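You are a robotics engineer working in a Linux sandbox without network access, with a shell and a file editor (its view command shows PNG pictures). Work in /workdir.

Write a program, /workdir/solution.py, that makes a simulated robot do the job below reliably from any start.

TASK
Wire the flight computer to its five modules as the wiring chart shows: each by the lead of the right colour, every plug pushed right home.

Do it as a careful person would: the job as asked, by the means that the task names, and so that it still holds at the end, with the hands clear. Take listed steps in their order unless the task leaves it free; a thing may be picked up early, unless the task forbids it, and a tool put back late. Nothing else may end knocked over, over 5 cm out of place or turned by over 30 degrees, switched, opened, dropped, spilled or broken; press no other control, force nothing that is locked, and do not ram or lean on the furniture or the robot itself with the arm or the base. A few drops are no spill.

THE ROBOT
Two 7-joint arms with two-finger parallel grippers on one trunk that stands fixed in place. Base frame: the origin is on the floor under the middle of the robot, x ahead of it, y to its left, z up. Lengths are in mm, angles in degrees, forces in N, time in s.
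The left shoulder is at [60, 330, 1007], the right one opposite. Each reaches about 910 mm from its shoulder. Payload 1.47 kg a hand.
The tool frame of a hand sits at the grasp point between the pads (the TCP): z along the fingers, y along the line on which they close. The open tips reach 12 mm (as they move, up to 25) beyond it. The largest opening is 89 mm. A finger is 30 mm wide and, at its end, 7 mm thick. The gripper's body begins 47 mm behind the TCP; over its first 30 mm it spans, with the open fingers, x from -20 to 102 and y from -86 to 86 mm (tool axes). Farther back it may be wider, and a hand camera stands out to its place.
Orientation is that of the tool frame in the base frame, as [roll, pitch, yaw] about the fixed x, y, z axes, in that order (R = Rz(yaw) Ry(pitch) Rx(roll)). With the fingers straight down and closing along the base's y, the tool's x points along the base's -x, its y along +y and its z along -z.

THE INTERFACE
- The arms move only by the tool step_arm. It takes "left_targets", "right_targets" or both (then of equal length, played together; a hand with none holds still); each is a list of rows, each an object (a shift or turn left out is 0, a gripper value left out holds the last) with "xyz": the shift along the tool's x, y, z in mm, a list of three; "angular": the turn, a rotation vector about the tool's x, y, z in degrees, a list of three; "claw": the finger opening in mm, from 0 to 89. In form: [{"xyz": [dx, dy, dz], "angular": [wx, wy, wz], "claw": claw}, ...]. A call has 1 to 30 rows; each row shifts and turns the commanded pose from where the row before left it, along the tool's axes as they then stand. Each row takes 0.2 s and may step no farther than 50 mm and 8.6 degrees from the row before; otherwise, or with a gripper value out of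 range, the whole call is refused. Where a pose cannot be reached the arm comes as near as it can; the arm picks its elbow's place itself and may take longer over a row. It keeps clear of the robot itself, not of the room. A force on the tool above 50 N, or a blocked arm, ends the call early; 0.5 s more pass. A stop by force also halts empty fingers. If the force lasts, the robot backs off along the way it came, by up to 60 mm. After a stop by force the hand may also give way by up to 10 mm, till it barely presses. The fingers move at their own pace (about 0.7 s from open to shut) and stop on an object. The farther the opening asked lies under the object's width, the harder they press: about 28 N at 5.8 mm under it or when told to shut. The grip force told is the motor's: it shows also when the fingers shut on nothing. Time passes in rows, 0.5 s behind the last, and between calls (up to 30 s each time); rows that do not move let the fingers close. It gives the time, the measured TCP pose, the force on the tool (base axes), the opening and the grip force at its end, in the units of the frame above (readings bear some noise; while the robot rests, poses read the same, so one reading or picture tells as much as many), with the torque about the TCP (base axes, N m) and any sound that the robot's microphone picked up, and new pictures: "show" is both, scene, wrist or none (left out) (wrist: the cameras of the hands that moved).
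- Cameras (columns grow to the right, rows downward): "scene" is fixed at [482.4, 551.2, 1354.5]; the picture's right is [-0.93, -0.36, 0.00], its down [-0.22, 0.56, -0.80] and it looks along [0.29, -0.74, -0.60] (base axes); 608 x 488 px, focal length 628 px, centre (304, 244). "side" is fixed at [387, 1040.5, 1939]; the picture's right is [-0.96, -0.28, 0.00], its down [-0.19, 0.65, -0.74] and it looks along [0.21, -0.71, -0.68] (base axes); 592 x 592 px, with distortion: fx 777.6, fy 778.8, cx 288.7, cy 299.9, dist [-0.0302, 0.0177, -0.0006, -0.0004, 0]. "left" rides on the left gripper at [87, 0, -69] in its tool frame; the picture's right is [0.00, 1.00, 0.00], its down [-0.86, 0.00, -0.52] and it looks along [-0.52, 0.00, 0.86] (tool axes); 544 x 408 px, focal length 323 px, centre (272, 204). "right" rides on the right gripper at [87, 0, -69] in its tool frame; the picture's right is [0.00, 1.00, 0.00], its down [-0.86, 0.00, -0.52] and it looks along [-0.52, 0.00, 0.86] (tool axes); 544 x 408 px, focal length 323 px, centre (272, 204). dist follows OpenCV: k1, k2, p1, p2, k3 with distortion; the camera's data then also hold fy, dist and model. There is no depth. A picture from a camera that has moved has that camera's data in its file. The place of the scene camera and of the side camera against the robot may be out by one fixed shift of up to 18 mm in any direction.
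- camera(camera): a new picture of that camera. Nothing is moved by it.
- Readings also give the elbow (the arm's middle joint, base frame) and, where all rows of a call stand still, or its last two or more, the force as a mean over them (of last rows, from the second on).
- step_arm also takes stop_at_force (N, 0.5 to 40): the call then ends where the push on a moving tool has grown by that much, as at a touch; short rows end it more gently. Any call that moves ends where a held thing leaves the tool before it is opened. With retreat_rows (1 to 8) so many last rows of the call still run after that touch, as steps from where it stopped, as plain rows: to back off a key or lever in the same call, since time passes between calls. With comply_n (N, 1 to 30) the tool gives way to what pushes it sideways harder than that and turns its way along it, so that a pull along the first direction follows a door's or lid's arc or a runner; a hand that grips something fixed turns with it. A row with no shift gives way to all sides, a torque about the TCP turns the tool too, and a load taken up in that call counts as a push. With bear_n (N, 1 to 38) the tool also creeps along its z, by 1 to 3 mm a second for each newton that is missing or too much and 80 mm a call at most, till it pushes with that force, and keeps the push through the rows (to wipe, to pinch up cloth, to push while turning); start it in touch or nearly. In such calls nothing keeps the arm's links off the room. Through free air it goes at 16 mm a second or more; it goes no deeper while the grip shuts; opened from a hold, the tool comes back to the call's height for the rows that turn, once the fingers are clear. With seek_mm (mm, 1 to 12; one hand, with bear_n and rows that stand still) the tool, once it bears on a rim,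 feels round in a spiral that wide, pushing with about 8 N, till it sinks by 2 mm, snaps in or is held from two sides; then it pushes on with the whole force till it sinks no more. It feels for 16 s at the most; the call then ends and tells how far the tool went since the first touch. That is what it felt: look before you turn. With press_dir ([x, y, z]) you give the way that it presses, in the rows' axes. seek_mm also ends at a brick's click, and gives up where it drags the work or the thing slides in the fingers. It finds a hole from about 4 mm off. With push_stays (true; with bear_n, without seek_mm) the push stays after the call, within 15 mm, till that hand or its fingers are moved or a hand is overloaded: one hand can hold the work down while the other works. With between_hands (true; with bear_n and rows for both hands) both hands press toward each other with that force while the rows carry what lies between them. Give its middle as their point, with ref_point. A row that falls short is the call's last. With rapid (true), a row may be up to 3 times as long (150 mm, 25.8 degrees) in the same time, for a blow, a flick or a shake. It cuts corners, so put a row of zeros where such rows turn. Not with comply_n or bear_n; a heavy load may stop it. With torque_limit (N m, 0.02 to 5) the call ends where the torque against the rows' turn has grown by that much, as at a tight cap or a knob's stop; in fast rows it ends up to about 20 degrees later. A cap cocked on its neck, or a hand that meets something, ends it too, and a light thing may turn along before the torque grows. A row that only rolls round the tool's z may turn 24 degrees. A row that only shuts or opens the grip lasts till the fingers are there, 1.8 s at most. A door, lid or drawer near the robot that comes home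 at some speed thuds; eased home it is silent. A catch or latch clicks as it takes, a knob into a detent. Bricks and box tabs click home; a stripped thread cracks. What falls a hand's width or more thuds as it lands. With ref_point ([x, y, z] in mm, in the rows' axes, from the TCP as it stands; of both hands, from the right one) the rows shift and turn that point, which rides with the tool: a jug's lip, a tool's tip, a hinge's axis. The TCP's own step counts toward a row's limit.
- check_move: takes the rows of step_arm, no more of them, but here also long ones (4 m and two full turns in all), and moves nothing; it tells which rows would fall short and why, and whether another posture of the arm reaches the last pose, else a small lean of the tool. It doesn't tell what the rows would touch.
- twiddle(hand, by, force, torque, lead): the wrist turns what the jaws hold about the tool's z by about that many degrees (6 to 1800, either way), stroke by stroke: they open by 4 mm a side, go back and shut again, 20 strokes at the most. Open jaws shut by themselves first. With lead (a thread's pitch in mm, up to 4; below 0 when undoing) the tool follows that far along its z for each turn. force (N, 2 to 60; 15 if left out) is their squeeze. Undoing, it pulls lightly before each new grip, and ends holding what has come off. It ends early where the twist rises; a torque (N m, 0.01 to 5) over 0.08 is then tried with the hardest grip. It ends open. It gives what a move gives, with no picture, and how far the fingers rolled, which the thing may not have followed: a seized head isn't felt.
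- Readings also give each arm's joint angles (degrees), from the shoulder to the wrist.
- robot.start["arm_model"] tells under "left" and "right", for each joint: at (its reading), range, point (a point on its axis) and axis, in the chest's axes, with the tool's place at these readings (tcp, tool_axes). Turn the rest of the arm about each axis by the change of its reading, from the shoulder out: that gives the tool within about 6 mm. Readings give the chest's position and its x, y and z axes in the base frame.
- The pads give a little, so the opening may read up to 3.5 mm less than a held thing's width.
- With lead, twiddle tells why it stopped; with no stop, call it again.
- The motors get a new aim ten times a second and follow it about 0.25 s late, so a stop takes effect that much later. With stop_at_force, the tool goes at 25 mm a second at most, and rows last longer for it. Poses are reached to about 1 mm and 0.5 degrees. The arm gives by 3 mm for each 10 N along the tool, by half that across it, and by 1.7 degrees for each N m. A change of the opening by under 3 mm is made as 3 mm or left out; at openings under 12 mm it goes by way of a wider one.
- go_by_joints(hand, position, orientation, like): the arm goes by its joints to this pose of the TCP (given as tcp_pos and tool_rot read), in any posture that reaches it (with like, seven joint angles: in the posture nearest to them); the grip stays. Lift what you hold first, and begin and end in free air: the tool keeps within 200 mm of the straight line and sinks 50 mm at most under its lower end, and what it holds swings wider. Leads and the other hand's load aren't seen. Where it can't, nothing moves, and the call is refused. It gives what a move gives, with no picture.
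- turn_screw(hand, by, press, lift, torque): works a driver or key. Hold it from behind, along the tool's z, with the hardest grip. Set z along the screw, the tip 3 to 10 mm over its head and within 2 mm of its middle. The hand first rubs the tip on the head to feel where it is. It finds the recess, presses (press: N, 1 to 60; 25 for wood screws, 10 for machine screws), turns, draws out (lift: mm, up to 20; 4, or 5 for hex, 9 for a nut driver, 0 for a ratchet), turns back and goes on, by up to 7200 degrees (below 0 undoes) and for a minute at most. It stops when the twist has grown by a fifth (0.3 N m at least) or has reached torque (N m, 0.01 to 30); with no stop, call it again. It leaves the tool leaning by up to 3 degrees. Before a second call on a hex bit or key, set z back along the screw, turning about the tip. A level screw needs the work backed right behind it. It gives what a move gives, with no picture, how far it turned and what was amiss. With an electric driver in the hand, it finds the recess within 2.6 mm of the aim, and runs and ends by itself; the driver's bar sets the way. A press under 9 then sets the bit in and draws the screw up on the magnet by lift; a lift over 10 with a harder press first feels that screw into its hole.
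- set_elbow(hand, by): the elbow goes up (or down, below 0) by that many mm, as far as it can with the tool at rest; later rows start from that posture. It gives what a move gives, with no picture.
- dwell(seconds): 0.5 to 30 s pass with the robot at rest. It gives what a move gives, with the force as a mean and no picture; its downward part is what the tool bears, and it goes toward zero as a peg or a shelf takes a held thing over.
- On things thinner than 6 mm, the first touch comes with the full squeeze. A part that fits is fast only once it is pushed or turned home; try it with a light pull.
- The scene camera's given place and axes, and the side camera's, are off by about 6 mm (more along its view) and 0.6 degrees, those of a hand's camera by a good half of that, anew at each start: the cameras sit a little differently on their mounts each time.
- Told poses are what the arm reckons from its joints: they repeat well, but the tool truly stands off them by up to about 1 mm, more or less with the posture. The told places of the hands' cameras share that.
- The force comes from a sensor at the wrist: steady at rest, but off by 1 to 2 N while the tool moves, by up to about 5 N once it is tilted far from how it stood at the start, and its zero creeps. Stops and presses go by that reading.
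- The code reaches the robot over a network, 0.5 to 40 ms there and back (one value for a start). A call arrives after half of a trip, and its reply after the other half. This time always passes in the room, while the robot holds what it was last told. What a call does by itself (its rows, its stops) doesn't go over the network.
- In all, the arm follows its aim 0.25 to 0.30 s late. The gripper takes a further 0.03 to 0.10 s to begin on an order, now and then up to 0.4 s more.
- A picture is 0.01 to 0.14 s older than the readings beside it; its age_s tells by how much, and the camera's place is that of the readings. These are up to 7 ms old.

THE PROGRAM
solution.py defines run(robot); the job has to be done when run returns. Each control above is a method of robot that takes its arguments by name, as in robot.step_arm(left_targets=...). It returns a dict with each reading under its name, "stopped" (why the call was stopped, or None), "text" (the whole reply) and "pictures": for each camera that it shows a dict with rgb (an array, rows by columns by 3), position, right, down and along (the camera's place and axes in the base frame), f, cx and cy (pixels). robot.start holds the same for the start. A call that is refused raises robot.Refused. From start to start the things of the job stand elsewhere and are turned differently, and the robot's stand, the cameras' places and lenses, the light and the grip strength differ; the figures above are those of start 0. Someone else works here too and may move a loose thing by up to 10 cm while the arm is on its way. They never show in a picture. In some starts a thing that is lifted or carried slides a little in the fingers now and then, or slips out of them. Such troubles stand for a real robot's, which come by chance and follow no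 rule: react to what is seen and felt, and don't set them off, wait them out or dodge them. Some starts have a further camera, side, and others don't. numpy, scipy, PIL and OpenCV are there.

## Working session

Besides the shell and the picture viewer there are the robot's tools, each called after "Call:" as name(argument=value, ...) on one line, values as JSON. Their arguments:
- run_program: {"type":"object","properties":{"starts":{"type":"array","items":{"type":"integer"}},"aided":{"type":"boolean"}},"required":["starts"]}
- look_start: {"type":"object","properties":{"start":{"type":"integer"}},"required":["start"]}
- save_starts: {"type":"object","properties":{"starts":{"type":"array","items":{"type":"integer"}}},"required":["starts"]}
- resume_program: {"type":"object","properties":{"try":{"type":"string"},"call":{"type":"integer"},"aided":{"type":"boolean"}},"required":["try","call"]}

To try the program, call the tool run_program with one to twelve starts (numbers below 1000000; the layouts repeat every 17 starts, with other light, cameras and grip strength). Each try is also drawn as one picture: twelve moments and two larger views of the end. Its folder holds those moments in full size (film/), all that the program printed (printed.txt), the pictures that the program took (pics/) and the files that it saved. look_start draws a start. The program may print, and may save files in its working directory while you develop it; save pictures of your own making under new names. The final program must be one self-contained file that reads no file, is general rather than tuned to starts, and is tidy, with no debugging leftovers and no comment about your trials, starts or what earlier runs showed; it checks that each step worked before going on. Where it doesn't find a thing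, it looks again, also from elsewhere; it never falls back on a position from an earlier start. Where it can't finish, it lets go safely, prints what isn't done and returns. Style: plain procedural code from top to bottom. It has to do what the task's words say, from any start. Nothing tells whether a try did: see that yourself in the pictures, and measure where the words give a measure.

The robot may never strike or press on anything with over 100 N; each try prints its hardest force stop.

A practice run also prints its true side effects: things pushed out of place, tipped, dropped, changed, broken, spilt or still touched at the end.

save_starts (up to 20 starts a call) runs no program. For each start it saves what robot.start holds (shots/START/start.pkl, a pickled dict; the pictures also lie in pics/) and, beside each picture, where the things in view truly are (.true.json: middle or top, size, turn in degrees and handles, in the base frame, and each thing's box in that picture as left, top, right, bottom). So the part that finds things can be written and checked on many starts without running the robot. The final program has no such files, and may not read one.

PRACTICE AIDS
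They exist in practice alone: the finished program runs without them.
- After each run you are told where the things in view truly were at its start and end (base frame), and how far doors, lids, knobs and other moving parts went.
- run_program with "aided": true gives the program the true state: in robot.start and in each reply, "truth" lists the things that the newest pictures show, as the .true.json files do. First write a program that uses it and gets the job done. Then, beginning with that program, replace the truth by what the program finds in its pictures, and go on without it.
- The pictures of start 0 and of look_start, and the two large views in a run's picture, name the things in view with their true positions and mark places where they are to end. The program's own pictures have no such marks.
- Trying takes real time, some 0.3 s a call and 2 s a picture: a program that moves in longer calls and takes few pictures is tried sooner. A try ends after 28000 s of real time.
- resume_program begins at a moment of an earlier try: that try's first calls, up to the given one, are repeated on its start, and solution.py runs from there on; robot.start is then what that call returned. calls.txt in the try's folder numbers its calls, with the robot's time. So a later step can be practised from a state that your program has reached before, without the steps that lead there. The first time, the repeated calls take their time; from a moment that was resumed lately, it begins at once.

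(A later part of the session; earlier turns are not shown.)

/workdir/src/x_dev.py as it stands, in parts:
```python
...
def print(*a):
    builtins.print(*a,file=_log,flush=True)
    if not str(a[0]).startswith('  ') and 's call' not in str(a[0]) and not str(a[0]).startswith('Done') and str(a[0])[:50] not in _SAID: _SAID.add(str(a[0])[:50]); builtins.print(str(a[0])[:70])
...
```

Call:
run_program(starts=[2030,2031,2032,2033,2034,2035,2036,2037,2038,2039,2040,2041])

```text
start 2030: the program ran to its end; ended at 725 s after 517 calls; force stops 0; side effects: none; picture: runs/050_start2030/film.png
truly, at the start (base frame, mm): white lead middle [827.0, 99.0, 743.0]; white plug middle [718.0, 77.0, 745.0], turned -64.0 degrees; white plug middle [743.0, 26.0, 745.0], turned -64.0 degrees; yellow lead middle [810.0, -97.0, 745.0]; yellow plug middle [720.0, -36.0, 746.0], turned -110.0 degrees; yellow plug middle [698.0, -69.0, 746.0], turned -113.0 degrees; green lead middle [796.0, -147.0, 743.0]; green plug middle [681.0, -135.0, 746.0], turned -83.0 degrees; green plug middle [692.0, -190.0, 746.0], turned -83.0 degrees; blue lead middle [777.0, -323.0, 743.0]; blue plug middle [676.0, -271.0, 746.0], turned -103.0 degrees; blue plug middle [663.0, -325.0, 746.0], turned -103.0 degrees; red lead middle [846.0, -394.0, 743.0]; red plug middle [744.0, -373.0, 746.0], turned -86.0 degrees; red plug middle [747.0, -429.0, 746.0], turned -87.0 degrees; red tape gun middle [464.0, 299.0, 769.0], turned 2.0 degrees
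truly, at the end (base frame, mm): white lead middle [626.0, -300.0, 791.0]; white plug middle [583.0, -217.0, 783.0], turned -180.0 degrees; white plug middle [583.0, -365.0, 784.0], turned 0.0 degrees; yellow lead middle [636.0, -196.0, 806.0]; yellow plug middle [583.0, -94.0, 781.0], turned -180.0 degrees; yellow plug middle [583.0, -290.0, 781.0], turned 0.0 degrees; green lead middle [623.0, -311.0, 825.0]; green plug middle [583.0, -176.0, 782.0], turned 180.0 degrees; green plug middle [583.0, -440.0, 781.0], turned 0.0 degrees; blue lead middle [646.0, -1.0, 840.0]; blue plug middle [583.0, 20.0, 781.0], turned 180.0 degrees; blue plug middle [583.0, -53.0, 781.0], turned 0.0 degrees; red lead middle [637.0, -14.0, 827.0]; red plug middle [583.0, 95.0, 783.0], turned 180.0 degrees; red plug middle [584.0, -135.0, 783.0], turned -2.0 degrees; yellow camera box middle [385.0, 415.0, 758.0], turned -88.0 degrees
Done: the white lead, with 2 of its 2 plugs home.
Done: the yellow lead, with 2 of its 2 plugs home.
Done: the red lead, with 2 of its 2 plugs home.
Done: the green lead, with 2 of its 2 plugs home.
Done: the blue lead, with 2 of its 2 plugs home.

start 2031: the program ran to its end; ended at 826 s after 592 calls; force stops 0; side effects: none; picture: runs/050_start2031/film.png
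truly, at the start (base frame, mm): white lead middle [786.0, 169.0, 743.0]; white plug middle [677.0, 145.0, 745.0], turned -63.0 degrees; white plug middle [703.0, 95.0, 745.0], turned -63.0 degrees; yellow lead middle [796.0, 38.0, 743.0]; yellow plug middle [687.0, 4.0, 746.0], turned -58.0 degrees; yellow plug middle [717.0, -43.0, 746.0], turned -59.0 degrees; green lead middle [823.0, -174.0, 744.0]; green plug middle [734.0, -106.0, 746.0], turned -115.0 degrees; green plug middle [709.0, -156.0, 747.0], turned -116.0 degrees; blue lead middle [828.0, -204.0, 744.0]; blue plug middle [697.0, -200.0, 746.0], turned -84.0 degrees; blue plug middle [749.0, -271.0, 746.0], turned -73.0 degrees; red lead middle [869.0, -351.0, 742.0]; red plug middle [787.0, -320.0, 746.0], turned -75.0 degrees; red plug middle [801.0, -374.0, 746.0], turned -75.0 degrees; red tape gun middle [464.0, 349.0, 769.0], turned 2.0 degrees
truly, at the end (base frame, mm): white lead middle [522.0, -247.0, 822.0]; white plug middle [582.0, -315.0, 784.0], turned 1.0 degrees; white plug middle [583.0, -167.0, 783.0], turned 180.0 degrees; yellow lead middle [632.0, -147.0, 797.0]; yellow plug middle [583.0, -44.0, 781.0], turned -180.0 degrees; yellow plug middle [583.0, -240.0, 781.0], turned 0.0 degrees; green lead middle [543.0, -262.0, 832.0]; green plug middle [583.0, -390.0, 781.0], turned 0.0 degrees; green plug middle [583.0, -126.0, 781.0], turned -180.0 degrees; blue lead middle [526.0, 57.0, 848.0]; blue plug middle [583.0, -3.0, 781.0], turned 1.0 degrees; blue plug middle [583.0, 70.0, 781.0], turned 180.0 degrees; red lead middle [622.0, 19.0, 802.0]; red plug middle [583.0, 145.0, 783.0], turned 90.0 degrees; red plug middle [583.0, -85.0, 783.0], turned 0.0 degrees; red tape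 gun middle [464.0, 349.0, 769.0], turned 2.0 degrees
Done: the white lead, with 2 of its 2 plugs home.
Done: the yellow lead, with 2 of its 2 plugs home.
Done: the red lead, with 2 of its 2 plugs home.
Done: the green lead, with 2 of its 2 plugs home.
Done: the blue lead, with 2 of its 2 plugs home.

start 2032: the program ran to its end; ended at 902 s after 675 calls; force stops 0; side effects: none; picture: runs/050_start2032/film.png
truly, at the start (base frame, mm): white lead middle [800.0, 153.0, 744.0]; white plug middle [694.0, 188.0, 745.0], turned -93.0 degrees; white plug middle [691.0, 132.0, 745.0], turned -93.0 degrees; yellow lead middle [827.0, 63.0, 744.0]; yellow plug middle [717.0, 56.0, 746.0], turned -70.0 degrees; yellow plug middle [728.0, 0.0, 746.0], turned -72.0 degrees; green lead middle [831.0, -123.0, 743.0]; green plug middle [731.0, -85.0, 746.0], turned -105.0 degrees; green plug middle [717.0, -139.0, 746.0], turned -105.0 degrees; blue lead middle [794.0, -275.0, 743.0]; blue plug middle [693.0, -221.0, 746.0], turned -104.0 degrees; blue plug middle [679.0, -275.0, 746.0], turned -104.0 degrees; red lead middle [850.0, -412.0, 742.0]; red plug middle [768.0, -349.0, 746.0], turned -112.0 degrees; red plug middle [747.0, -401.0, 746.0], turned -112.0 degrees; red tape gun middle [464.0, 349.0, 769.0], turned 2.0 degrees
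truly, at the end (base frame, mm): white lead middle [527.0, -248.0, 808.0]; white plug middle [583.0, -315.0, 783.0], turned 0.0 degrees; white plug middle [583.0, -167.0, 783.0], turned 179.0 degrees; yellow lead middle [551.0, -147.0, 800.0]; yellow plug middle [583.0, -44.0, 781.0], turned -1.0 degrees; yellow plug middle [583.0, -240.0, 781.0], turned 179.0 degrees; green lead middle [625.0, -257.0, 816.0]; green plug middle [583.0, -126.0, 782.0], turned 179.0 degrees; green plug middle [583.0, -390.0, 781.0], turned 0.0 degrees; blue lead middle [536.0, 58.0, 862.0]; blue plug middle [583.0, -3.0, 781.0], turned 0.0 degrees; blue plug middle [583.0, 70.0, 781.0], turned -180.0 degrees; red lead middle [539.0, 27.0, 807.0]; red plug middle [583.0, 145.0, 783.0], turned 0.0 degrees; red plug middle [582.0, -85.0, 783.0], turned 176.0 degrees; red tape gun middle [464.0, 349.0, 769.0], turned 2.0 degrees
Trouble: a move was stopped: stopped in row 1 (right hand): the held thing left the tool; the commanded pose is now the measured one
The red lead has slipped out of the right hand.
Trouble: the hanging plug was not taken across its thin side
Trouble: the hanging plug was not taken across its thin side
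Done: the white lead, with 2 of its 2 plugs home.
Done: the yellow lead, with 2 of its 2 plugs home.
Done: the red lead, with 2 of its 2 plugs home.
Done: the green lead, with 2 of its 2 plugs home.
Done: the blue lead, with 2 of its 2 plugs home.

start 2033: the program ran to its end; ended at 886 s after 616 calls; force stops 0; side effects: none; picture: runs/050_start2033/film.png
truly, at the start (base frame, mm): white lead middle [825.0, 158.0, 743.0]; white plug middle [713.0, 147.0, 745.0], turned -70.0 degrees; white plug middle [733.0, 94.0, 745.0], turned -70.0 degrees; yellow lead middle [780.0, 24.0, 743.0]; yellow plug middle [666.0, 20.0, 746.0], turned -74.0 degrees; yellow plug middle [682.0, -34.0, 746.0], turned -74.0 degrees; green lead middle [829.0, -169.0, 744.0]; green plug middle [733.0, -99.0, 746.0], turned -113.0 degrees; green plug middle [720.0, -158.0, 746.0], turned -113.0 degrees; blue lead middle [826.0, -255.0, 744.0]; blue plug middle [719.0, -218.0, 746.0], turned -95.0 degrees; blue plug middle [710.0, -280.0, 746.0], turned -91.0 degrees; red lead middle [860.0, -337.0, 743.0]; red plug middle [787.0, -253.0, 746.0], turned -88.0 degrees; red plug middle [789.0, -309.0, 746.0], turned -88.0 degrees; red tape gun middle [464.0, 349.0, 769.0], turned 2.0 degrees
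truly, at the end (base frame, mm): white lead middle [525.0, -247.0, 814.0]; white plug middle [583.0, -315.0, 783.0], turned -1.0 degrees; white plug middle [583.0, -167.0, 783.0], turned 179.0 degrees; yellow lead middle [637.0, -147.0, 810.0]; yellow plug middle [583.0, -44.0, 781.0], turned 180.0 degrees; yellow plug middle [583.0, -240.0, 781.0], turned -1.0 degrees; green lead middle [626.0, -261.0, 826.0]; green plug middle [583.0, -126.0, 782.0], turned 179.0 degrees; green plug middle [583.0, -390.0, 781.0], turned 0.0 degrees; blue lead middle [522.0, 55.0, 836.0]; blue plug middle [583.0, 70.0, 781.0], turned -1.0 degrees; blue plug middle [583.0, -3.0, 781.0], turned -180.0 degrees; red lead middle [616.0, 22.0, 799.0]; red plug middle [583.0, 145.0, 783.0], turned 90.0 degrees; red plug middle [584.0, -85.0, 783.0], turned 0.0 degrees; red tape gun middle [464.0, 349.0, 769.0], turned 2.0 degrees
Trouble: the plug did not snap in
Done: the white lead, with 2 of its 2 plugs home.
Done: the yellow lead, with 2 of its 2 plugs home.
Done: the red lead, with 2 of its 2 plugs home.
Done: the green lead, with 2 of its 2 plugs home.
Done: the blue lead, with 2 of its 2 plugs home.

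start 2034: the program ran to its end; ended at 886 s after 625 calls; force stops 0; side effects: none; picture: runs/050_start2034/film.png
truly, at the start (base frame, mm): white lead middle [801.0, 108.0, 743.0]; white plug middle [714.0, 178.0, 745.0], turned -114.0 degrees; white plug middle [691.0, 127.0, 745.0], turned -114.0 degrees; yellow lead middle [798.0, -20.0, 743.0]; yellow plug middle [699.0, 35.0, 746.0], turned -103.0 degrees; yellow plug middle [683.0, -19.0, 746.0], turned -105.0 degrees; green lead middle [807.0, -49.0, 745.0]; green plug middle [694.0, -92.0, 747.0], turned -60.0 degrees; green plug middle [736.0, -128.0, 746.0], turned -56.0 degrees; blue lead middle [846.0, -235.0, 743.0]; blue plug middle [736.0, -219.0, 746.0], turned -70.0 degrees; blue plug middle [755.0, -272.0, 746.0], turned -70.0 degrees; red lead middle [802.0, -398.0, 743.0]; red plug middle [705.0, -341.0, 746.0], turned -106.0 degrees; red plug middle [690.0, -395.0, 746.0], turned -106.0 degrees; red tape gun middle [464.0, 349.0, 769.0], turned 2.0 degrees
truly, at the end (base frame, mm): white lead middle [525.0, -247.0, 814.0]; white plug middle [583.0, -315.0, 784.0], turned 0.0 degrees; white plug middle [583.0, -167.0, 783.0], turned 178.0 degrees; yellow lead middle [639.0, -147.0, 817.0]; yellow plug middle [583.0, -44.0, 781.0], turned -180.0 degrees; yellow plug middle [583.0, -240.0, 781.0], turned -1.0 degrees; green lead middle [626.0, -261.0, 830.0]; green plug middle [583.0, -126.0, 782.0], turned 179.0 degrees; green plug middle [583.0, -390.0, 782.0], turned 0.0 degrees; blue lead middle [638.0, 35.0, 802.0]; blue plug middle [583.0, 70.0, 781.0], turned 90.0 degrees; blue plug middle [583.0, -3.0, 781.0], turned 0.0 degrees; red lead middle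 [535.0, 35.0, 800.0]; red plug middle [583.0, -85.0, 783.0], turned 0.0 degrees; red plug middle [583.0, 145.0, 783.0], turned 179.0 degrees; red tape gun middle [464.0, 349.0, 769.0], turned 2.0 degrees
Trouble: the plug did not snap in
Trouble: the plug did not snap in
Done: the white lead, with 2 of its 2 plugs home.
Done: the yellow lead, with 2 of its 2 plugs home.
Done: the red lead, with 2 of its 2 plugs home.
Done: the green lead, with 2 of its 2 plugs home.
Done: the blue lead, with 2 of its 2 plugs home.

start 2035: the program ran to its end; ended at 838 s after 592 calls; force stops 0; side effects: none; picture: runs/050_start2035/film.png
truly, at the start (base frame, mm): white lead middle [794.0, 103.0, 743.0]; white plug middle [683.0, 110.0, 745.0], turned -79.0 degrees; white plug middle [694.0, 55.0, 745.0], turned -79.0 degrees; yellow lead middle [778.0, -75.0, 743.0]; yellow plug middle [668.0, -46.0, 746.0], turned -91.0 degrees; yellow plug middle [667.0, -102.0, 746.0], turned -91.0 degrees; green lead middle [797.0, -181.0, 743.0]; green plug middle [688.0, -149.0, 746.0], turned -92.0 degrees; green plug middle [686.0, -205.0, 746.0], turned -92.0 degrees; blue lead middle [785.0, -314.0, 743.0]; blue plug middle [694.0, -245.0, 746.0], turned -113.0 degrees; blue plug middle [672.0, -297.0, 746.0], turned -113.0 degrees; red lead middle [827.0, -445.0, 743.0]; red plug middle [737.0, -377.0, 746.0], turned -113.0 degrees; red plug middle [716.0, -429.0, 746.0], turned -113.0 degrees; red tape gun middle [464.0, 299.0, 769.0], turned 2.0 degrees
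truly, at the end (base frame, mm): white lead middle [525.0, -297.0, 813.0]; white plug middle [583.0, -365.0, 783.0], turned 1.0 degrees; white plug middle [583.0, -217.0, 783.0], turned 180.0 degrees; yellow lead middle [639.0, -197.0, 822.0]; yellow plug middle [583.0, -94.0, 781.0], turned 179.0 degrees; yellow plug middle [583.0, -290.0, 781.0], turned 0.0 degrees; green lead middle [542.0, -311.0, 828.0]; green plug middle [583.0, -440.0, 781.0], turned 0.0 degrees; green plug middle [583.0, -176.0, 781.0], turned 180.0 degrees; blue lead middle [646.0, -1.0, 839.0]; blue plug middle [583.0, 20.0, 781.0], turned 180.0 degrees; blue plug middle [583.0, -53.0, 781.0], turned 0.0 degrees; red lead middle [536.0, -17.0, 812.0]; red plug middle [583.0, -135.0, 783.0], turned 0.0 degrees; red plug middle [583.0, 95.0, 783.0], turned -180.0 degrees; yellow camera box middle [385.0, 415.0, 758.0], turned -88.0 degrees
Done: the white lead, with 2 of its 2 plugs home.
Done: the yellow lead, with 2 of its 2 plugs home.
Done: the red lead, with 2 of its 2 plugs home.
Done: the green lead, with 2 of its 2 plugs home.
Done: the blue lead, with 2 of its 2 plugs home.

start 2036: the program ran to its end; ended at 977 s after 697 calls; force stops 0; side effects: none; picture: runs/050_start2036/film.png
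truly, at the start (base frame, mm): white lead middle [828.0, 138.0, 743.0]; white plug middle [699.0, 141.0, 745.0], turned -81.0 degrees; white plug middle [747.0, 94.0, 746.0], turned -87.0 degrees; yellow lead middle [814.0, 50.0, 744.0]; yellow plug middle [702.0, 42.0, 746.0], turned -73.0 degrees; yellow plug middle [716.0, -9.0, 746.0], turned -69.0 degrees; green lead middle [802.0, -210.0, 743.0]; green plug middle [729.0, -123.0, 746.0], turned -126.0 degrees; green plug middle [696.0, -169.0, 746.0], turned -125.0 degrees; blue lead middle [849.0, -292.0, 748.0]; blue plug middle [785.0, -193.0, 746.0], turned -116.0 degrees; blue plug middle [759.0, -244.0, 746.0], turned -117.0 degrees; red lead middle [781.0, -425.0, 743.0]; red plug middle [679.0, -378.0, 746.0], turned -101.0 degrees; red plug middle [669.0, -433.0, 746.0], turned -101.0 degrees; yellow camera box middle [385.0, 465.0, 758.0], turned -88.0 degrees
truly, at the end (base frame, mm): white lead middle [524.0, -252.0, 789.0]; white plug middle [583.0, -315.0, 783.0], turned 0.0 degrees; white plug middle [581.0, -168.0, 785.0], turned 179.0 degrees; yellow lead middle [633.0, -132.0, 808.0]; yellow plug middle [583.0, -44.0, 781.0], turned 180.0 degrees; yellow plug middle [583.0, -240.0, 781.0], turned -1.0 degrees; green lead middle [625.0, -262.0, 831.0]; green plug middle [583.0, -126.0, 781.0], turned 180.0 degrees; green plug middle [583.0, -390.0, 782.0], turned 0.0 degrees; blue lead middle [643.0, 34.0, 804.0]; blue plug middle [583.0, 70.0, 781.0], turned 90.0 degrees; blue plug middle [583.0, -3.0, 781.0], turned 0.0 degrees; red lead middle [538.0, 33.0, 811.0]; red plug middle [584.0, -85.0, 783.0], turned -1.0 degrees; red plug middle [583.0, 145.0, 783.0], turned 179.0 degrees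; red tape gun middle [464.0, 349.0, 769.0], turned 2.0 degrees
Trouble: the plug has shifted in the right hand
Trouble: the plug did not snap in
Done: the white lead, with 2 of its 2 plugs home.
Done: the yellow lead, with 2 of its 2 plugs home.
Done: the red lead, with 2 of its 2 plugs home.
Done: the green lead, with 2 of its 2 plugs home.
Done: the blue lead, with 2 of its 2 plugs home.

start 2037: the program ran to its end; ended at 2004 s after 1461 calls; force stops 0; side effects: none; picture: runs/050_start2037/film.png
truly, at the start (base frame, mm): white lead middle [816.0, 117.0, 743.0]; white plug middle [705.0, 104.0, 745.0], turned -69.0 degrees; white plug middle [725.0, 51.0, 745.0], turned -69.0 degrees; yellow lead middle [809.0, -88.0, 743.0]; yellow plug middle [721.0, -16.0, 746.0], turned -115.0 degrees; yellow plug middle [697.0, -66.0, 746.0], turned -115.0 degrees; green lead middle [804.0, -229.0, 744.0]; green plug middle [720.0, -154.0, 746.0], turned -120.0 degrees; green plug middle [692.0, -202.0, 746.0], turned -120.0 degrees; blue lead middle [844.0, -285.0, 743.0]; blue plug middle [776.0, -228.0, 746.0], turned -87.0 degrees; blue plug middle [779.0, -284.0, 746.0], turned -88.0 degrees; red lead middle [805.0, -378.0, 743.0]; red plug middle [693.0, -386.0, 746.0], turned -72.0 degrees; red plug middle [711.0, -439.0, 746.0], turned -72.0 degrees; red tape gun middle [464.0, 299.0, 769.0], turned 2.0 degrees
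truly, at the end (base frame, mm): white lead middle [524.0, -296.0, 814.0]; white plug middle [582.0, -365.0, 784.0], turned 0.0 degrees; white plug middle [583.0, -217.0, 783.0], turned 180.0 degrees; yellow lead middle [636.0, -193.0, 805.0]; yellow plug middle [583.0, -94.0, 781.0], turned -179.0 degrees; yellow plug middle [583.0, -290.0, 781.0], turned 0.0 degrees; green lead middle [614.0, -302.0, 826.0]; green plug middle [583.0, -440.0, 781.0], turned -1.0 degrees; green plug middle [583.0, -176.0, 781.0], turned 0.0 degrees; blue lead middle [560.0, -11.0, 848.0]; blue plug middle [583.0, -53.0, 781.0], turned -180.0 degrees; blue plug middle [583.0, 20.0, 781.0], turned -180.0 degrees; red lead middle [628.0, -19.0, 804.0]; red plug middle [583.0, 95.0, 783.0], turned 180.0 degrees; red plug middle [583.0, -135.0, 783.0], turned 0.0 degrees; yellow camera box middle [385.0, 415.0, 758.0], turned -88.0 degrees
Trouble: the hanging plug was not taken across its thin side
Trouble: the right hand missed the lead
Trouble: the hanging plug was not taken across its thin side
Trouble: there is no place that both hands reach
Trouble: the plug did not snap in
Trouble: there is no place that both hands reach
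Trouble: there is no place that both hands reach
Trouble: there is no place that both hands reach
Trouble: the plug is no longer where it was
Trouble: there is no room for the fingers
Trouble: the left hand missed the lead
Trouble: the plug is no longer where it was
Done: the white lead, with 2 of its 2 plugs home.
Done: the yellow lead, with 2 of its 2 plugs home.
Done: the red lead, with 2 of its 2 plugs home.
Done: the green lead, with 2 of its 2 plugs home.
Done: the blue lead, with 2 of its 2 plugs home.

start 2038: the program ran to its end; ended at 962 s after 693 calls; force stops 0; side effects: none; picture: runs/050_start2038/film.png
truly, at the start (base frame, mm): white lead middle [774.0, 89.0, 744.0]; white plug middle [690.0, 164.0, 745.0], turned -117.0 degrees; white plug middle [665.0, 114.0, 745.0], turned -116.0 degrees; yellow lead middle [806.0, 33.0, 743.0]; yellow plug middle [694.0, 49.0, 746.0], turned -84.0 degrees; yellow plug middle [698.0, -7.0, 746.0], turned -85.0 degrees; green lead middle [782.0, -140.0, 743.0]; green plug middle [698.0, -61.0, 746.0], turned -119.0 degrees; green plug middle [673.0, -111.0, 746.0], turned -120.0 degrees; blue lead middle [829.0, -220.0, 744.0]; blue plug middle [718.0, -189.0, 746.0], turned -93.0 degrees; blue plug middle [719.0, -243.0, 746.0], turned -92.0 degrees; red lead middle [779.0, -384.0, 743.0]; red plug middle [668.0, -368.0, 746.0], turned -84.0 degrees; red plug middle [674.0, -424.0, 746.0], turned -84.0 degrees; red tape gun middle [464.0, 349.0, 769.0], turned 2.0 degrees
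truly, at the end (base frame, mm): white lead middle [524.0, -249.0, 822.0]; white plug middle [583.0, -315.0, 783.0], turned 0.0 degrees; white plug middle [583.0, -167.0, 784.0], turned 180.0 degrees; yellow lead middle [636.0, -147.0, 815.0]; yellow plug middle [583.0, -240.0, 781.0], turned 180.0 degrees; yellow plug middle [583.0, -44.0, 781.0], turned 0.0 degrees; green lead middle [624.0, -262.0, 830.0]; green plug middle [583.0, -126.0, 781.0], turned 180.0 degrees; green plug middle [583.0, -390.0, 782.0], turned 0.0 degrees; blue lead middle [566.0, 50.0, 874.0]; blue plug middle [583.0, -3.0, 781.0], turned -180.0 degrees; blue plug middle [583.0, 70.0, 781.0], turned 0.0 degrees; red lead middle [536.0, 33.0, 811.0]; red plug middle [583.0, -85.0, 783.0], turned 1.0 degrees; red plug middle [583.0, 145.0, 783.0], turned 180.0 degrees; red tape gun middle [464.0, 349.0, 769.0], turned 2.0 degrees
Done: the white lead, with 2 of its 2 plugs home.
Done: the yellow lead, with 2 of its 2 plugs home.
Done: the red lead, with 2 of its 2 plugs home.
Done: the green lead, with 2 of its 2 plugs home.
Done: the blue lead, with 2 of its 2 plugs home.

start 2039: the program ran to its end; ended at 831 s after 615 calls; force stops 0; side effects: none; picture: runs/050_start2039/film.png
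truly, at the start (base frame, mm): white lead middle [790.0, 35.0, 743.0]; white plug middle [681.0, 61.0, 745.0], turned -89.0 degrees; white plug middle [682.0, 5.0, 745.0], turned -89.0 degrees; yellow lead middle [807.0, -58.0, 743.0]; yellow plug middle [694.0, -45.0, 746.0], turned -82.0 degrees; yellow plug middle [701.0, -100.0, 746.0], turned -82.0 degrees; green lead middle [788.0, -221.0, 743.0]; green plug middle [687.0, -169.0, 746.0], turned -103.0 degrees; green plug middle [675.0, -224.0, 746.0], turned -103.0 degrees; blue lead middle [842.0, -263.0, 744.0]; blue plug middle [733.0, -274.0, 746.0], turned -69.0 degrees; blue plug middle [753.0, -327.0, 746.0], turned -69.0 degrees; red lead middle [834.0, -407.0, 743.0]; red plug middle [722.0, -394.0, 746.0], turned -69.0 degrees; red plug middle [742.0, -447.0, 746.0], turned -69.0 degrees; red tape gun middle [464.0, 299.0, 769.0], turned 2.0 degrees
truly, at the end (base frame, mm): white lead middle [525.0, -297.0, 815.0]; white plug middle [583.0, -365.0, 783.0], turned 0.0 degrees; white plug middle [583.0, -217.0, 783.0], turned 180.0 degrees; yellow lead middle [639.0, -197.0, 817.0]; yellow plug middle [583.0, -94.0, 781.0], turned -180.0 degrees; yellow plug middle [583.0, -290.0, 781.0], turned 0.0 degrees; green lead middle [625.0, -311.0, 831.0]; green plug middle [583.0, -176.0, 781.0], turned -180.0 degrees; green plug middle [583.0, -440.0, 782.0], turned 1.0 degrees; blue lead middle [527.0, 10.0, 846.0]; blue plug middle [583.0, -53.0, 781.0], turned 0.0 degrees; blue plug middle [583.0, 20.0, 781.0], turned 180.0 degrees; red lead middle [537.0, 1.0, 823.0]; red plug middle [583.0, -135.0, 783.0], turned 1.0 degrees; red plug middle [582.0, 95.0, 783.0], turned 90.0 degrees; yellow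 camera box middle [385.0, 415.0, 758.0], turned -88.0 degrees
Done: the white lead, with 2 of its 2 plugs home.
Done: the yellow lead, with 2 of its 2 plugs home.
Done: the red lead, with 2 of its 2 plugs home.
Done: the green lead, with 2 of its 2 plugs home.
Done: the blue lead, with 2 of its 2 plugs home.

start 2040: the program ran to its end; ended at 831 s after 576 calls; force stops 0; side effects: none; picture: runs/050_start2040/film.png
truly, at the start (base frame, mm): white lead middle [793.0, 135.0, 744.0]; white plug middle [681.0, 156.0, 745.0], turned -87.0 degrees; white plug middle [690.0, 100.0, 745.0], turned -86.0 degrees; yellow lead middle [818.0, 47.0, 744.0]; yellow plug middle [708.0, 41.0, 746.0], turned -71.0 degrees; yellow plug middle [719.0, -15.0, 746.0], turned -72.0 degrees; green lead middle [805.0, -101.0, 743.0]; green plug middle [695.0, -71.0, 746.0], turned -91.0 degrees; green plug middle [694.0, -127.0, 746.0], turned -91.0 degrees; blue lead middle [845.0, -226.0, 743.0]; blue plug middle [742.0, -180.0, 746.0], turned -87.0 degrees; blue plug middle [745.0, -236.0, 746.0], turned -87.0 degrees; red lead middle [841.0, -380.0, 743.0]; red plug middle [758.0, -355.0, 746.0], turned -117.0 degrees; red plug middle [732.0, -405.0, 746.0], turned -117.0 degrees; red tape gun middle [464.0, 349.0, 769.0], turned 2.0 degrees
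truly, at the end (base frame, mm): white lead middle [522.0, -251.0, 801.0]; white plug middle [583.0, -315.0, 783.0], turned 0.0 degrees; white plug middle [583.0, -168.0, 784.0], turned 179.0 degrees; yellow lead middle [556.0, -150.0, 808.0]; yellow plug middle [583.0, -44.0, 781.0], turned 0.0 degrees; yellow plug middle [583.0, -240.0, 781.0], turned -180.0 degrees; green lead middle [625.0, -261.0, 824.0]; green plug middle [583.0, -126.0, 781.0], turned 180.0 degrees; green plug middle [583.0, -390.0, 781.0], turned 0.0 degrees; blue lead middle [637.0, 30.0, 800.0]; blue plug middle [583.0, 70.0, 781.0], turned 90.0 degrees; blue plug middle [583.0, -3.0, 781.0], turned 0.0 degrees; red lead middle [552.0, 22.0, 792.0]; red plug middle [583.0, -85.0, 783.0], turned 0.0 degrees; red plug middle [582.0, 145.0, 783.0], turned -90.0 degrees; red tape gun middle [464.0, 349.0, 769.0], turned 2.0 degrees
Trouble: the plug did not snap in
Done: the white lead, with 2 of its 2 plugs home.
Done: the yellow lead, with 2 of its 2 plugs home.
Done: the red lead, with 2 of its 2 plugs home.
Done: the green lead, with 2 of its 2 plugs home.
Done: the blue lead, with 2 of its 2 plugs home.

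start 2041: the program ran to its end; ended at 711 s after 536 calls; force stops 0; side effects: none; picture: runs/050_start2041/film.png
truly, at the start (base frame, mm): white lead middle [826.0, 221.0, 743.0]; white plug middle [722.0, 262.0, 745.0], turned -97.0 degrees; white plug middle [715.0, 207.0, 745.0], turned -97.0 degrees; yellow lead middle [801.0, 114.0, 743.0]; yellow plug middle [687.0, 126.0, 746.0], turned -82.0 degrees; yellow plug middle [695.0, 70.0, 746.0], turned -82.0 degrees; green lead middle [788.0, 9.0, 743.0]; green plug middle [679.0, -22.0, 746.0], turned -60.0 degrees; green plug middle [707.0, -70.0, 746.0], turned -60.0 degrees; blue lead middle [790.0, -155.0, 743.0]; blue plug middle [689.0, -129.0, 746.0], turned -107.0 degrees; blue plug middle [673.0, -182.0, 746.0], turned -107.0 degrees; red lead middle [842.0, -245.0, 743.0]; red plug middle [740.0, -195.0, 746.0], turned -84.0 degrees; red plug middle [746.0, -250.0, 746.0], turned -85.0 degrees; red tape gun middle [464.0, 449.0, 769.0], turned 2.0 degrees
truly, at the end (base frame, mm): white lead middle [527.0, -148.0, 808.0]; white plug middle [583.0, -215.0, 783.0], turned -1.0 degrees; white plug middle [583.0, -67.0, 783.0], turned 179.0 degrees; yellow lead middle [551.0, -45.0, 799.0]; yellow plug middle [583.0, -140.0, 781.0], turned 0.0 degrees; yellow plug middle [583.0, 56.0, 781.0], turned 180.0 degrees; green lead middle [625.0, -161.0, 823.0]; green plug middle [583.0, -26.0, 781.0], turned 180.0 degrees; green plug middle [583.0, -290.0, 781.0], turned -1.0 degrees; blue lead middle [532.0, 152.0, 822.0]; blue plug middle [583.0, 97.0, 781.0], turned 0.0 degrees; blue plug middle [583.0, 170.0, 781.0], turned 179.0 degrees; red lead middle [617.0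, 123.0, 797.0]; red plug middle [584.0, 245.0, 783.0], turned 90.0 degrees; red plug middle [583.0, 15.0, 783.0], turned 0.0 degrees; red tape gun middle [464.0, 449.0, 769.0], turned 2.0 degrees
Done: the white lead, with 2 of its 2 plugs home.
Done: the yellow lead, with 2 of its 2 plugs home.
Done: the red lead, with 2 of its 2 plugs home.
Done: the green lead, with 2 of its 2 plugs home.
Done: the blue lead, with 2 of its 2 plugs home.
```

```bash
cd /workdir; cmp solution.py old/final_050.py && echo same; cat t67.py; ls runs/050_start2036/pics | tail -12; grep -n "#" solution.py | cut -c1-170; grep -n -E "open\(|pickle|truth|import " solution.py
```

```text
same
__name__='x'
exec(open('/workdir/t63.py').read())
F=pics(sys.argv[1]); ims=[]; c=np.array(eval(sys.argv[2]),float); n=int(sys.argv[3])
for f in F[-n:]:
    v=loadp(f); w=project(v,c); d=(c-v['position'])@v['along']
    if d>50 and 20<w.real<524 and 20<w.imag<388:
        s=d/323*2.2; M=np.array([[s,0,110-s*w.real],[0,s,110-s*w.imag]]); im=cv2.warpAffine(v['rgb'],M,(220,220),flags=cv2.INTER_CUBIC)
        cv2.putText(im,os.path.basename(f)[:5],(3,14),0,.5,(255,255,0),1,cv2.LINE_AA); ims.append(im)
save(ims,7)
698_left.json
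698_left.png
702_left.json
702_left.png
706_left.json
706_left.png
723_left.json
723_left.png
750_left.json
750_left.png
753_right.json
753_right.png
21:UPRIGHT = np.diag([1.0, -1.0, -1.0])    # fingers down, camera on the far side
22:CAMERA = np.array([86.8, 0.0, -69.2])   # the hand camera in the tool frame
24:FINGER_END = 24.5                       # how far the shut fingers reach beyond the TCP
25:BENCH_HEIGHT = 740.0                    # where the search for the bench top begins
27:BENCH_DEPTH = 335.0                     # from the row of sockets to the wall
28:HANG = np.array([63.0, 0.0, -315.0])    # where a lead's free plug hangs, roughly, from the one that is held
29:CORD = 3.4                              # the thickness of a cord
30:SHIFTS = (0, 45, -45)                   # by how much the viewpoints are moved for a second and a third look
31:PARKED = np.array([0.0, 0, 0, 110, 0, 70, 0])       # an arm's joints, roughly, while it waits
33:# The kinds of plug: the body's measures (thin, wide, long) and the length of the metal tip.
38:NOW = {}        # the newest readings
39:ARMS = {}       # the arms' geometry
40:BENCH = {}      # what has been measured of the bench
41:POPS = []       # the times at which a plug was heard to come out by accident
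42:BLOCKS = []     # the times at which an arm was blocked
43:HELD = {}       # for each hand that holds a lead: what its grip is good for, the grip, and how the lead hangs
46:# ---------------------------------------------------------------- geometry
83:# ---------------------------------------------------------------- the arms
85:# Balls that cover a hand from its knuckles to its flange: x, y, z in the tool frame, radius.
186:# ---------------------------------------------------------------- moving
327:        if angles[3] > 140 and angles[5] < -70:     # by the joints, an arm so tightly folded takes another posture
341:# ---------------------------------------------------------------- the hand cameras
343:# The outline of one open finger in the tool frame, as seen from the camera.
347:MOUNTS = {hand: np.zeros(4) for hand in HANDS}      # each camera's shift on its mount, and its roll
352:    call(robot, "dwell", seconds=0.5)       # a picture is older than the readings beside it
446:# ---------------------------------------------------------------- colours
448:# log(red / green) and log(blue / green) of each colour, over those of the bench top.
451:BENCH_TONE = {}     # the bench top's colour in each camera
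474:# ---------------------------------------------------------------- the sockets
483:    marks -= 1.5 * np.maximum(np.roll(marks, 14, 0), np.roll(marks, -14, 0))        # the edge of a box runs on
530:        # A small outline also fits part of a large one, so the longer counts for more.
576:# ---------------------------------------------------------------- the chart
626:# ---------------------------------------------------------------- the plugs
628:# How far towards its full tint a pixel is that lies on the very edge of a plug.
630:ROUNDING = np.array([0.8, 0.8, 2.2])        # by how much its rounded edges make a plug's body look smaller
631:TAIL_WIDTHS = [7, 6.5, 6, 5, 3.4, 3.4, 3.4, 3, 3, 3, 3, 2, 2]       # of sleeve and cord, every 3 mm behind the body
673:    if lead["colour"] == "white":       # bare metal has the tint of white
704:        plumb = 8 * np.exp((turned[:, 2, 2] - 1) / 0.008)       # in doubt, a plug that hangs is upright
802:# ---------------------------------------------------------------- gripping
804:# A grip is three numbers: how far the fingers' middle lies behind the middle of the plug's body,
805:# how far the hand leans towards the cord, and how far the TCP stays short of the plug's axis.
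806:# A plug is plugged in with the "rear" grip, across its thin side. It is held out to be taken
807:# that way with the "front" grip, across its wide side; across its thin side that is the "edge" grip.
808:# Any other grip only serves to "carry" it. One that has "failed" is given up and the lead laid down
809:# for a new one; where the plug is "lost" in the fingers, the lead is just put away.
915:# ---------------------------------------------------------------- picking a lead up
922:        kinked = 1 - clutter(views, straight_on, (lead["colour"],)).any(1).mean()       # the straight end is to hang
981:    # Coming in from behind pushes aside the leads that are plugged in and arch over the bench.
998:        if lead["on_edge"] > 1:     # the cord keeps turning it back, so laying it down once more would not help
1032:    on_edge = opening(hand) > 7 and abs(opening(hand) - lead["body"][1]) > 1.2      # then it is rolled over
1052:    if pose(hand)[0][2] > BENCH["top"] + 300:       # the end that hangs is to land behind the sockets
1056:    if holds(hand) == "failed":       # the other end may serve better
1062:# ---------------------------------------------------------------- from hand to hand
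1116:    if plug is None:        # a bent cord hangs shorter, so hold it lower for the next look
1144:    way = turn(seen[:, 2], -np.clip(twist, -10, 10)) @ way      # the fingers turn the plug the rest of the way
1158:    if opening(hand) > lead["body"][0] + 1:     # the fingers tell better than the pictures which way it faces
1209:    paint(hidden, view, box_corners(tool[0] - 105 * tool[1][:, 2], (50, 96, 108), tool[1]), 2)     # its white shell
1236:    clear = np.clip(lean, 10, 45) if from_above else np.clip(lean, -60, 12)     # of the other hand's fingers
1267:# ---------------------------------------------------------------- plugging
1279:    if "snap" not in heard:     # a short tip can be in the socket without that being felt
1291:    side = (-40 if spanned and not socket.get("draped") else 20) * ahead      # from the front, an arch is pushed aside
1351:# ---------------------------------------------------------------- the job
1422:    if not places or count % 4 == 3:        # go by the cord instead
1433:    height = BENCH["table"] + (310 if BENCH["spans"] and near[0] < BENCH["row_x"] + 140 else 275)     # over the arches
1455:    if state[0] == "edge":      # good enough to hang the lead from, but not to hand the plug on
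10:import itertools
12:import cv2
13:import numpy as np
14:from scipy import ndimage
15:from scipy.spatial.transform import Rotation
```

View /workdir/runs/050_start2036/film.png

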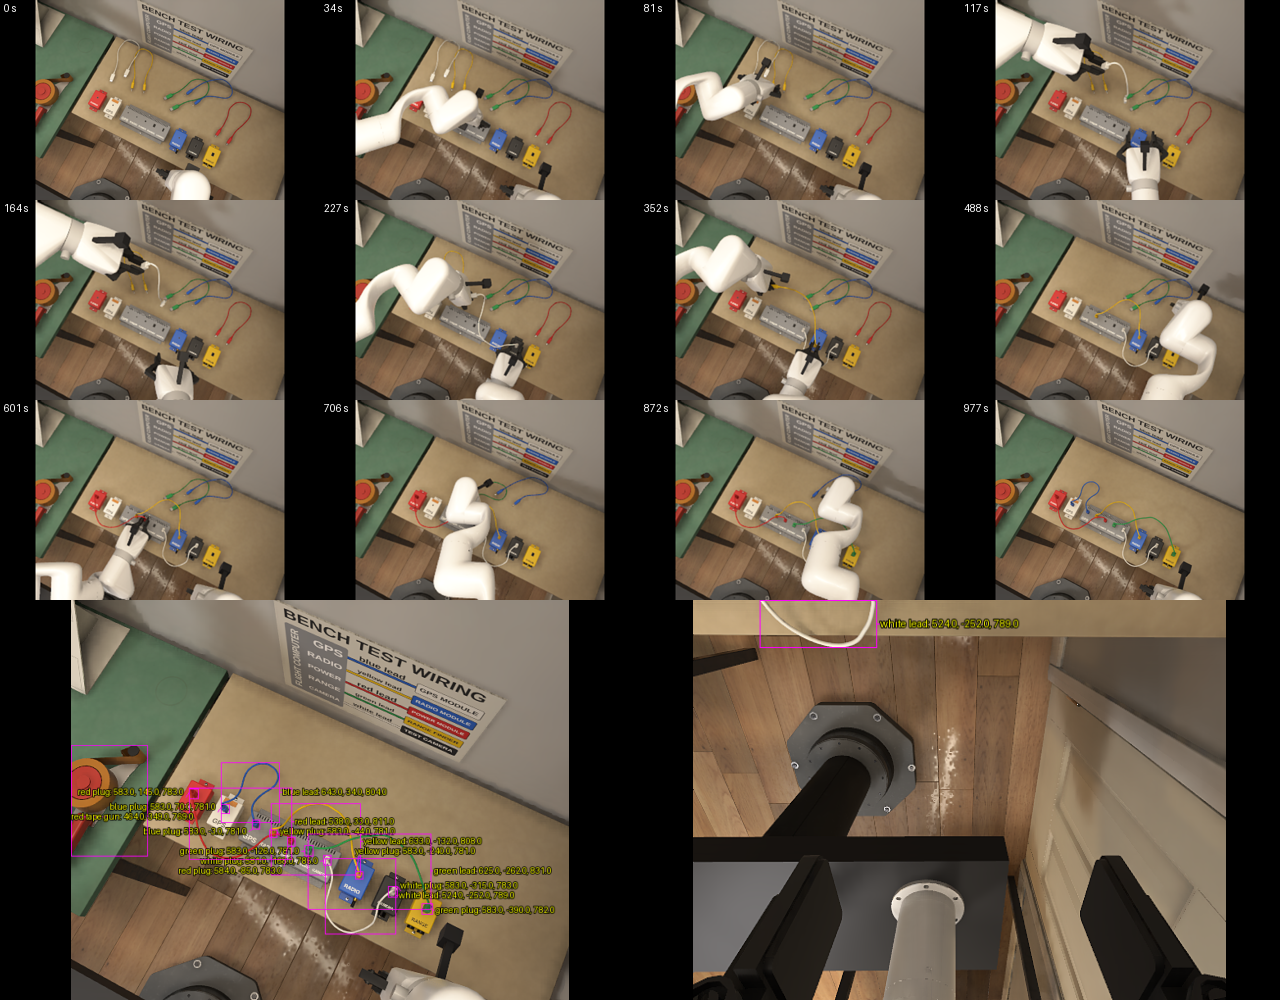

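View /workdir/runs/050_start2037/film.png

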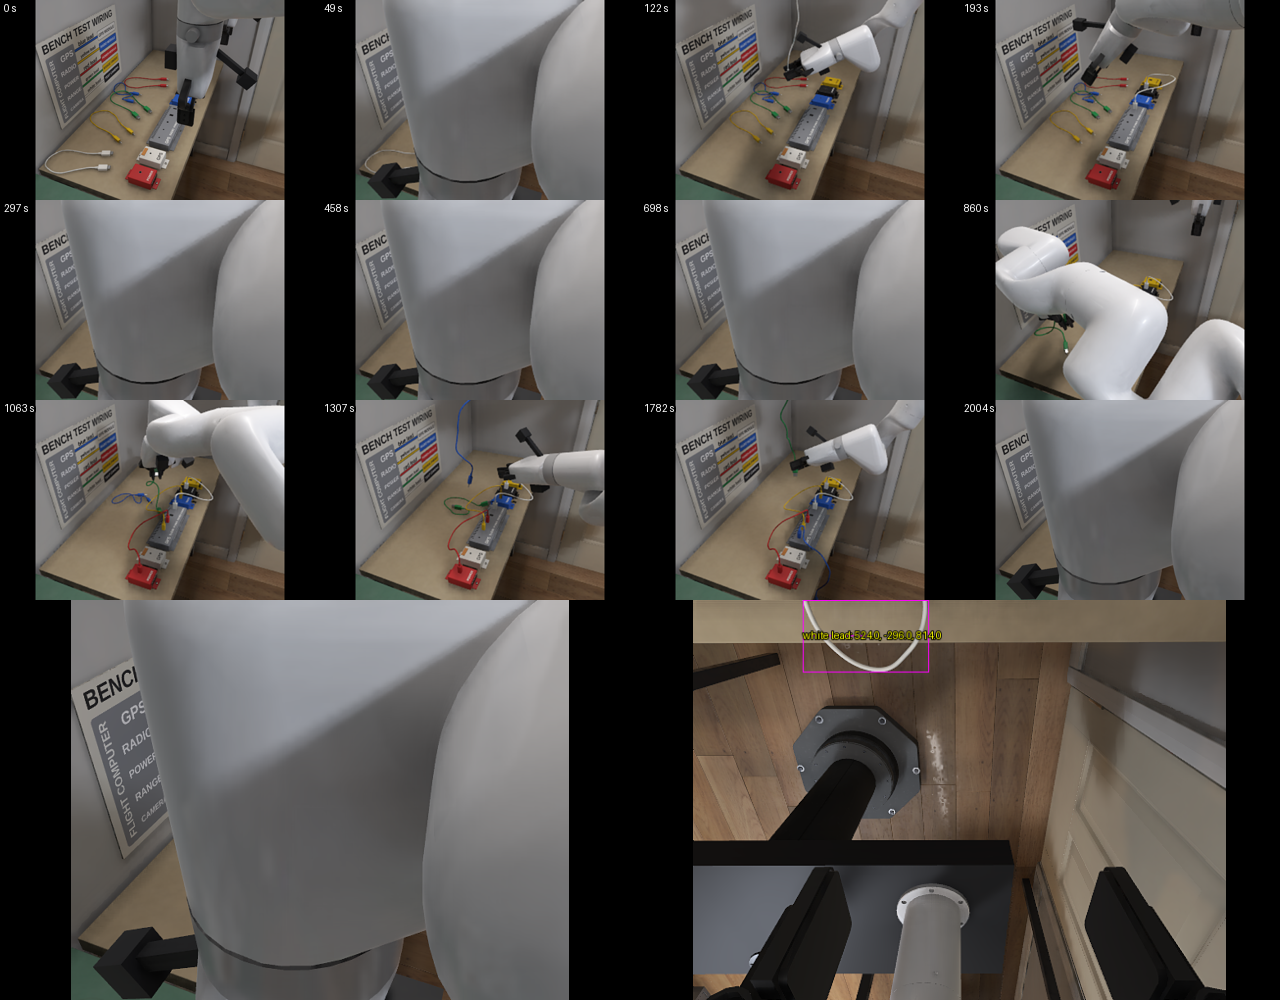

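```bash
cd /workdir; timeout 100 python t67.py runs/050_start2036 583,-167,785 200; python - <<'E'
import cv2
im=cv2.imread('/workdir/v/a.png'); print(im.shape)
cv2.imwrite('/workdir/v/b.png',im[-220*5:])
E
```

```text
(2640, 1540, 3)
```

View /workdir/v/b.png

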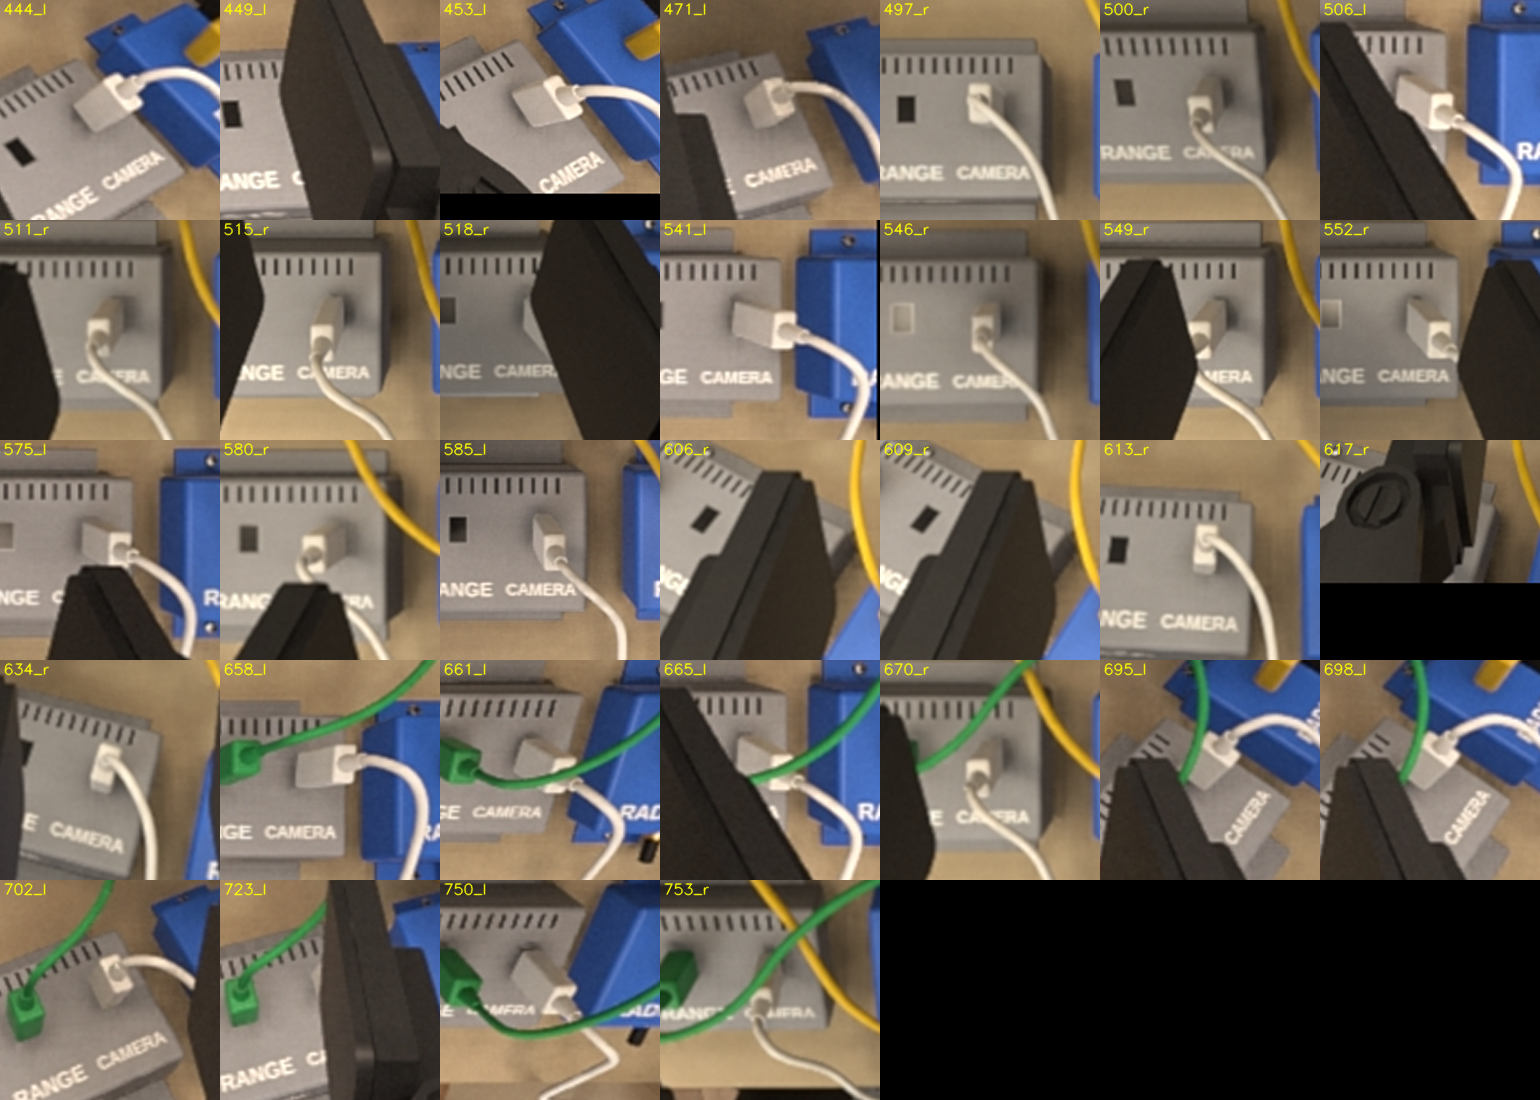

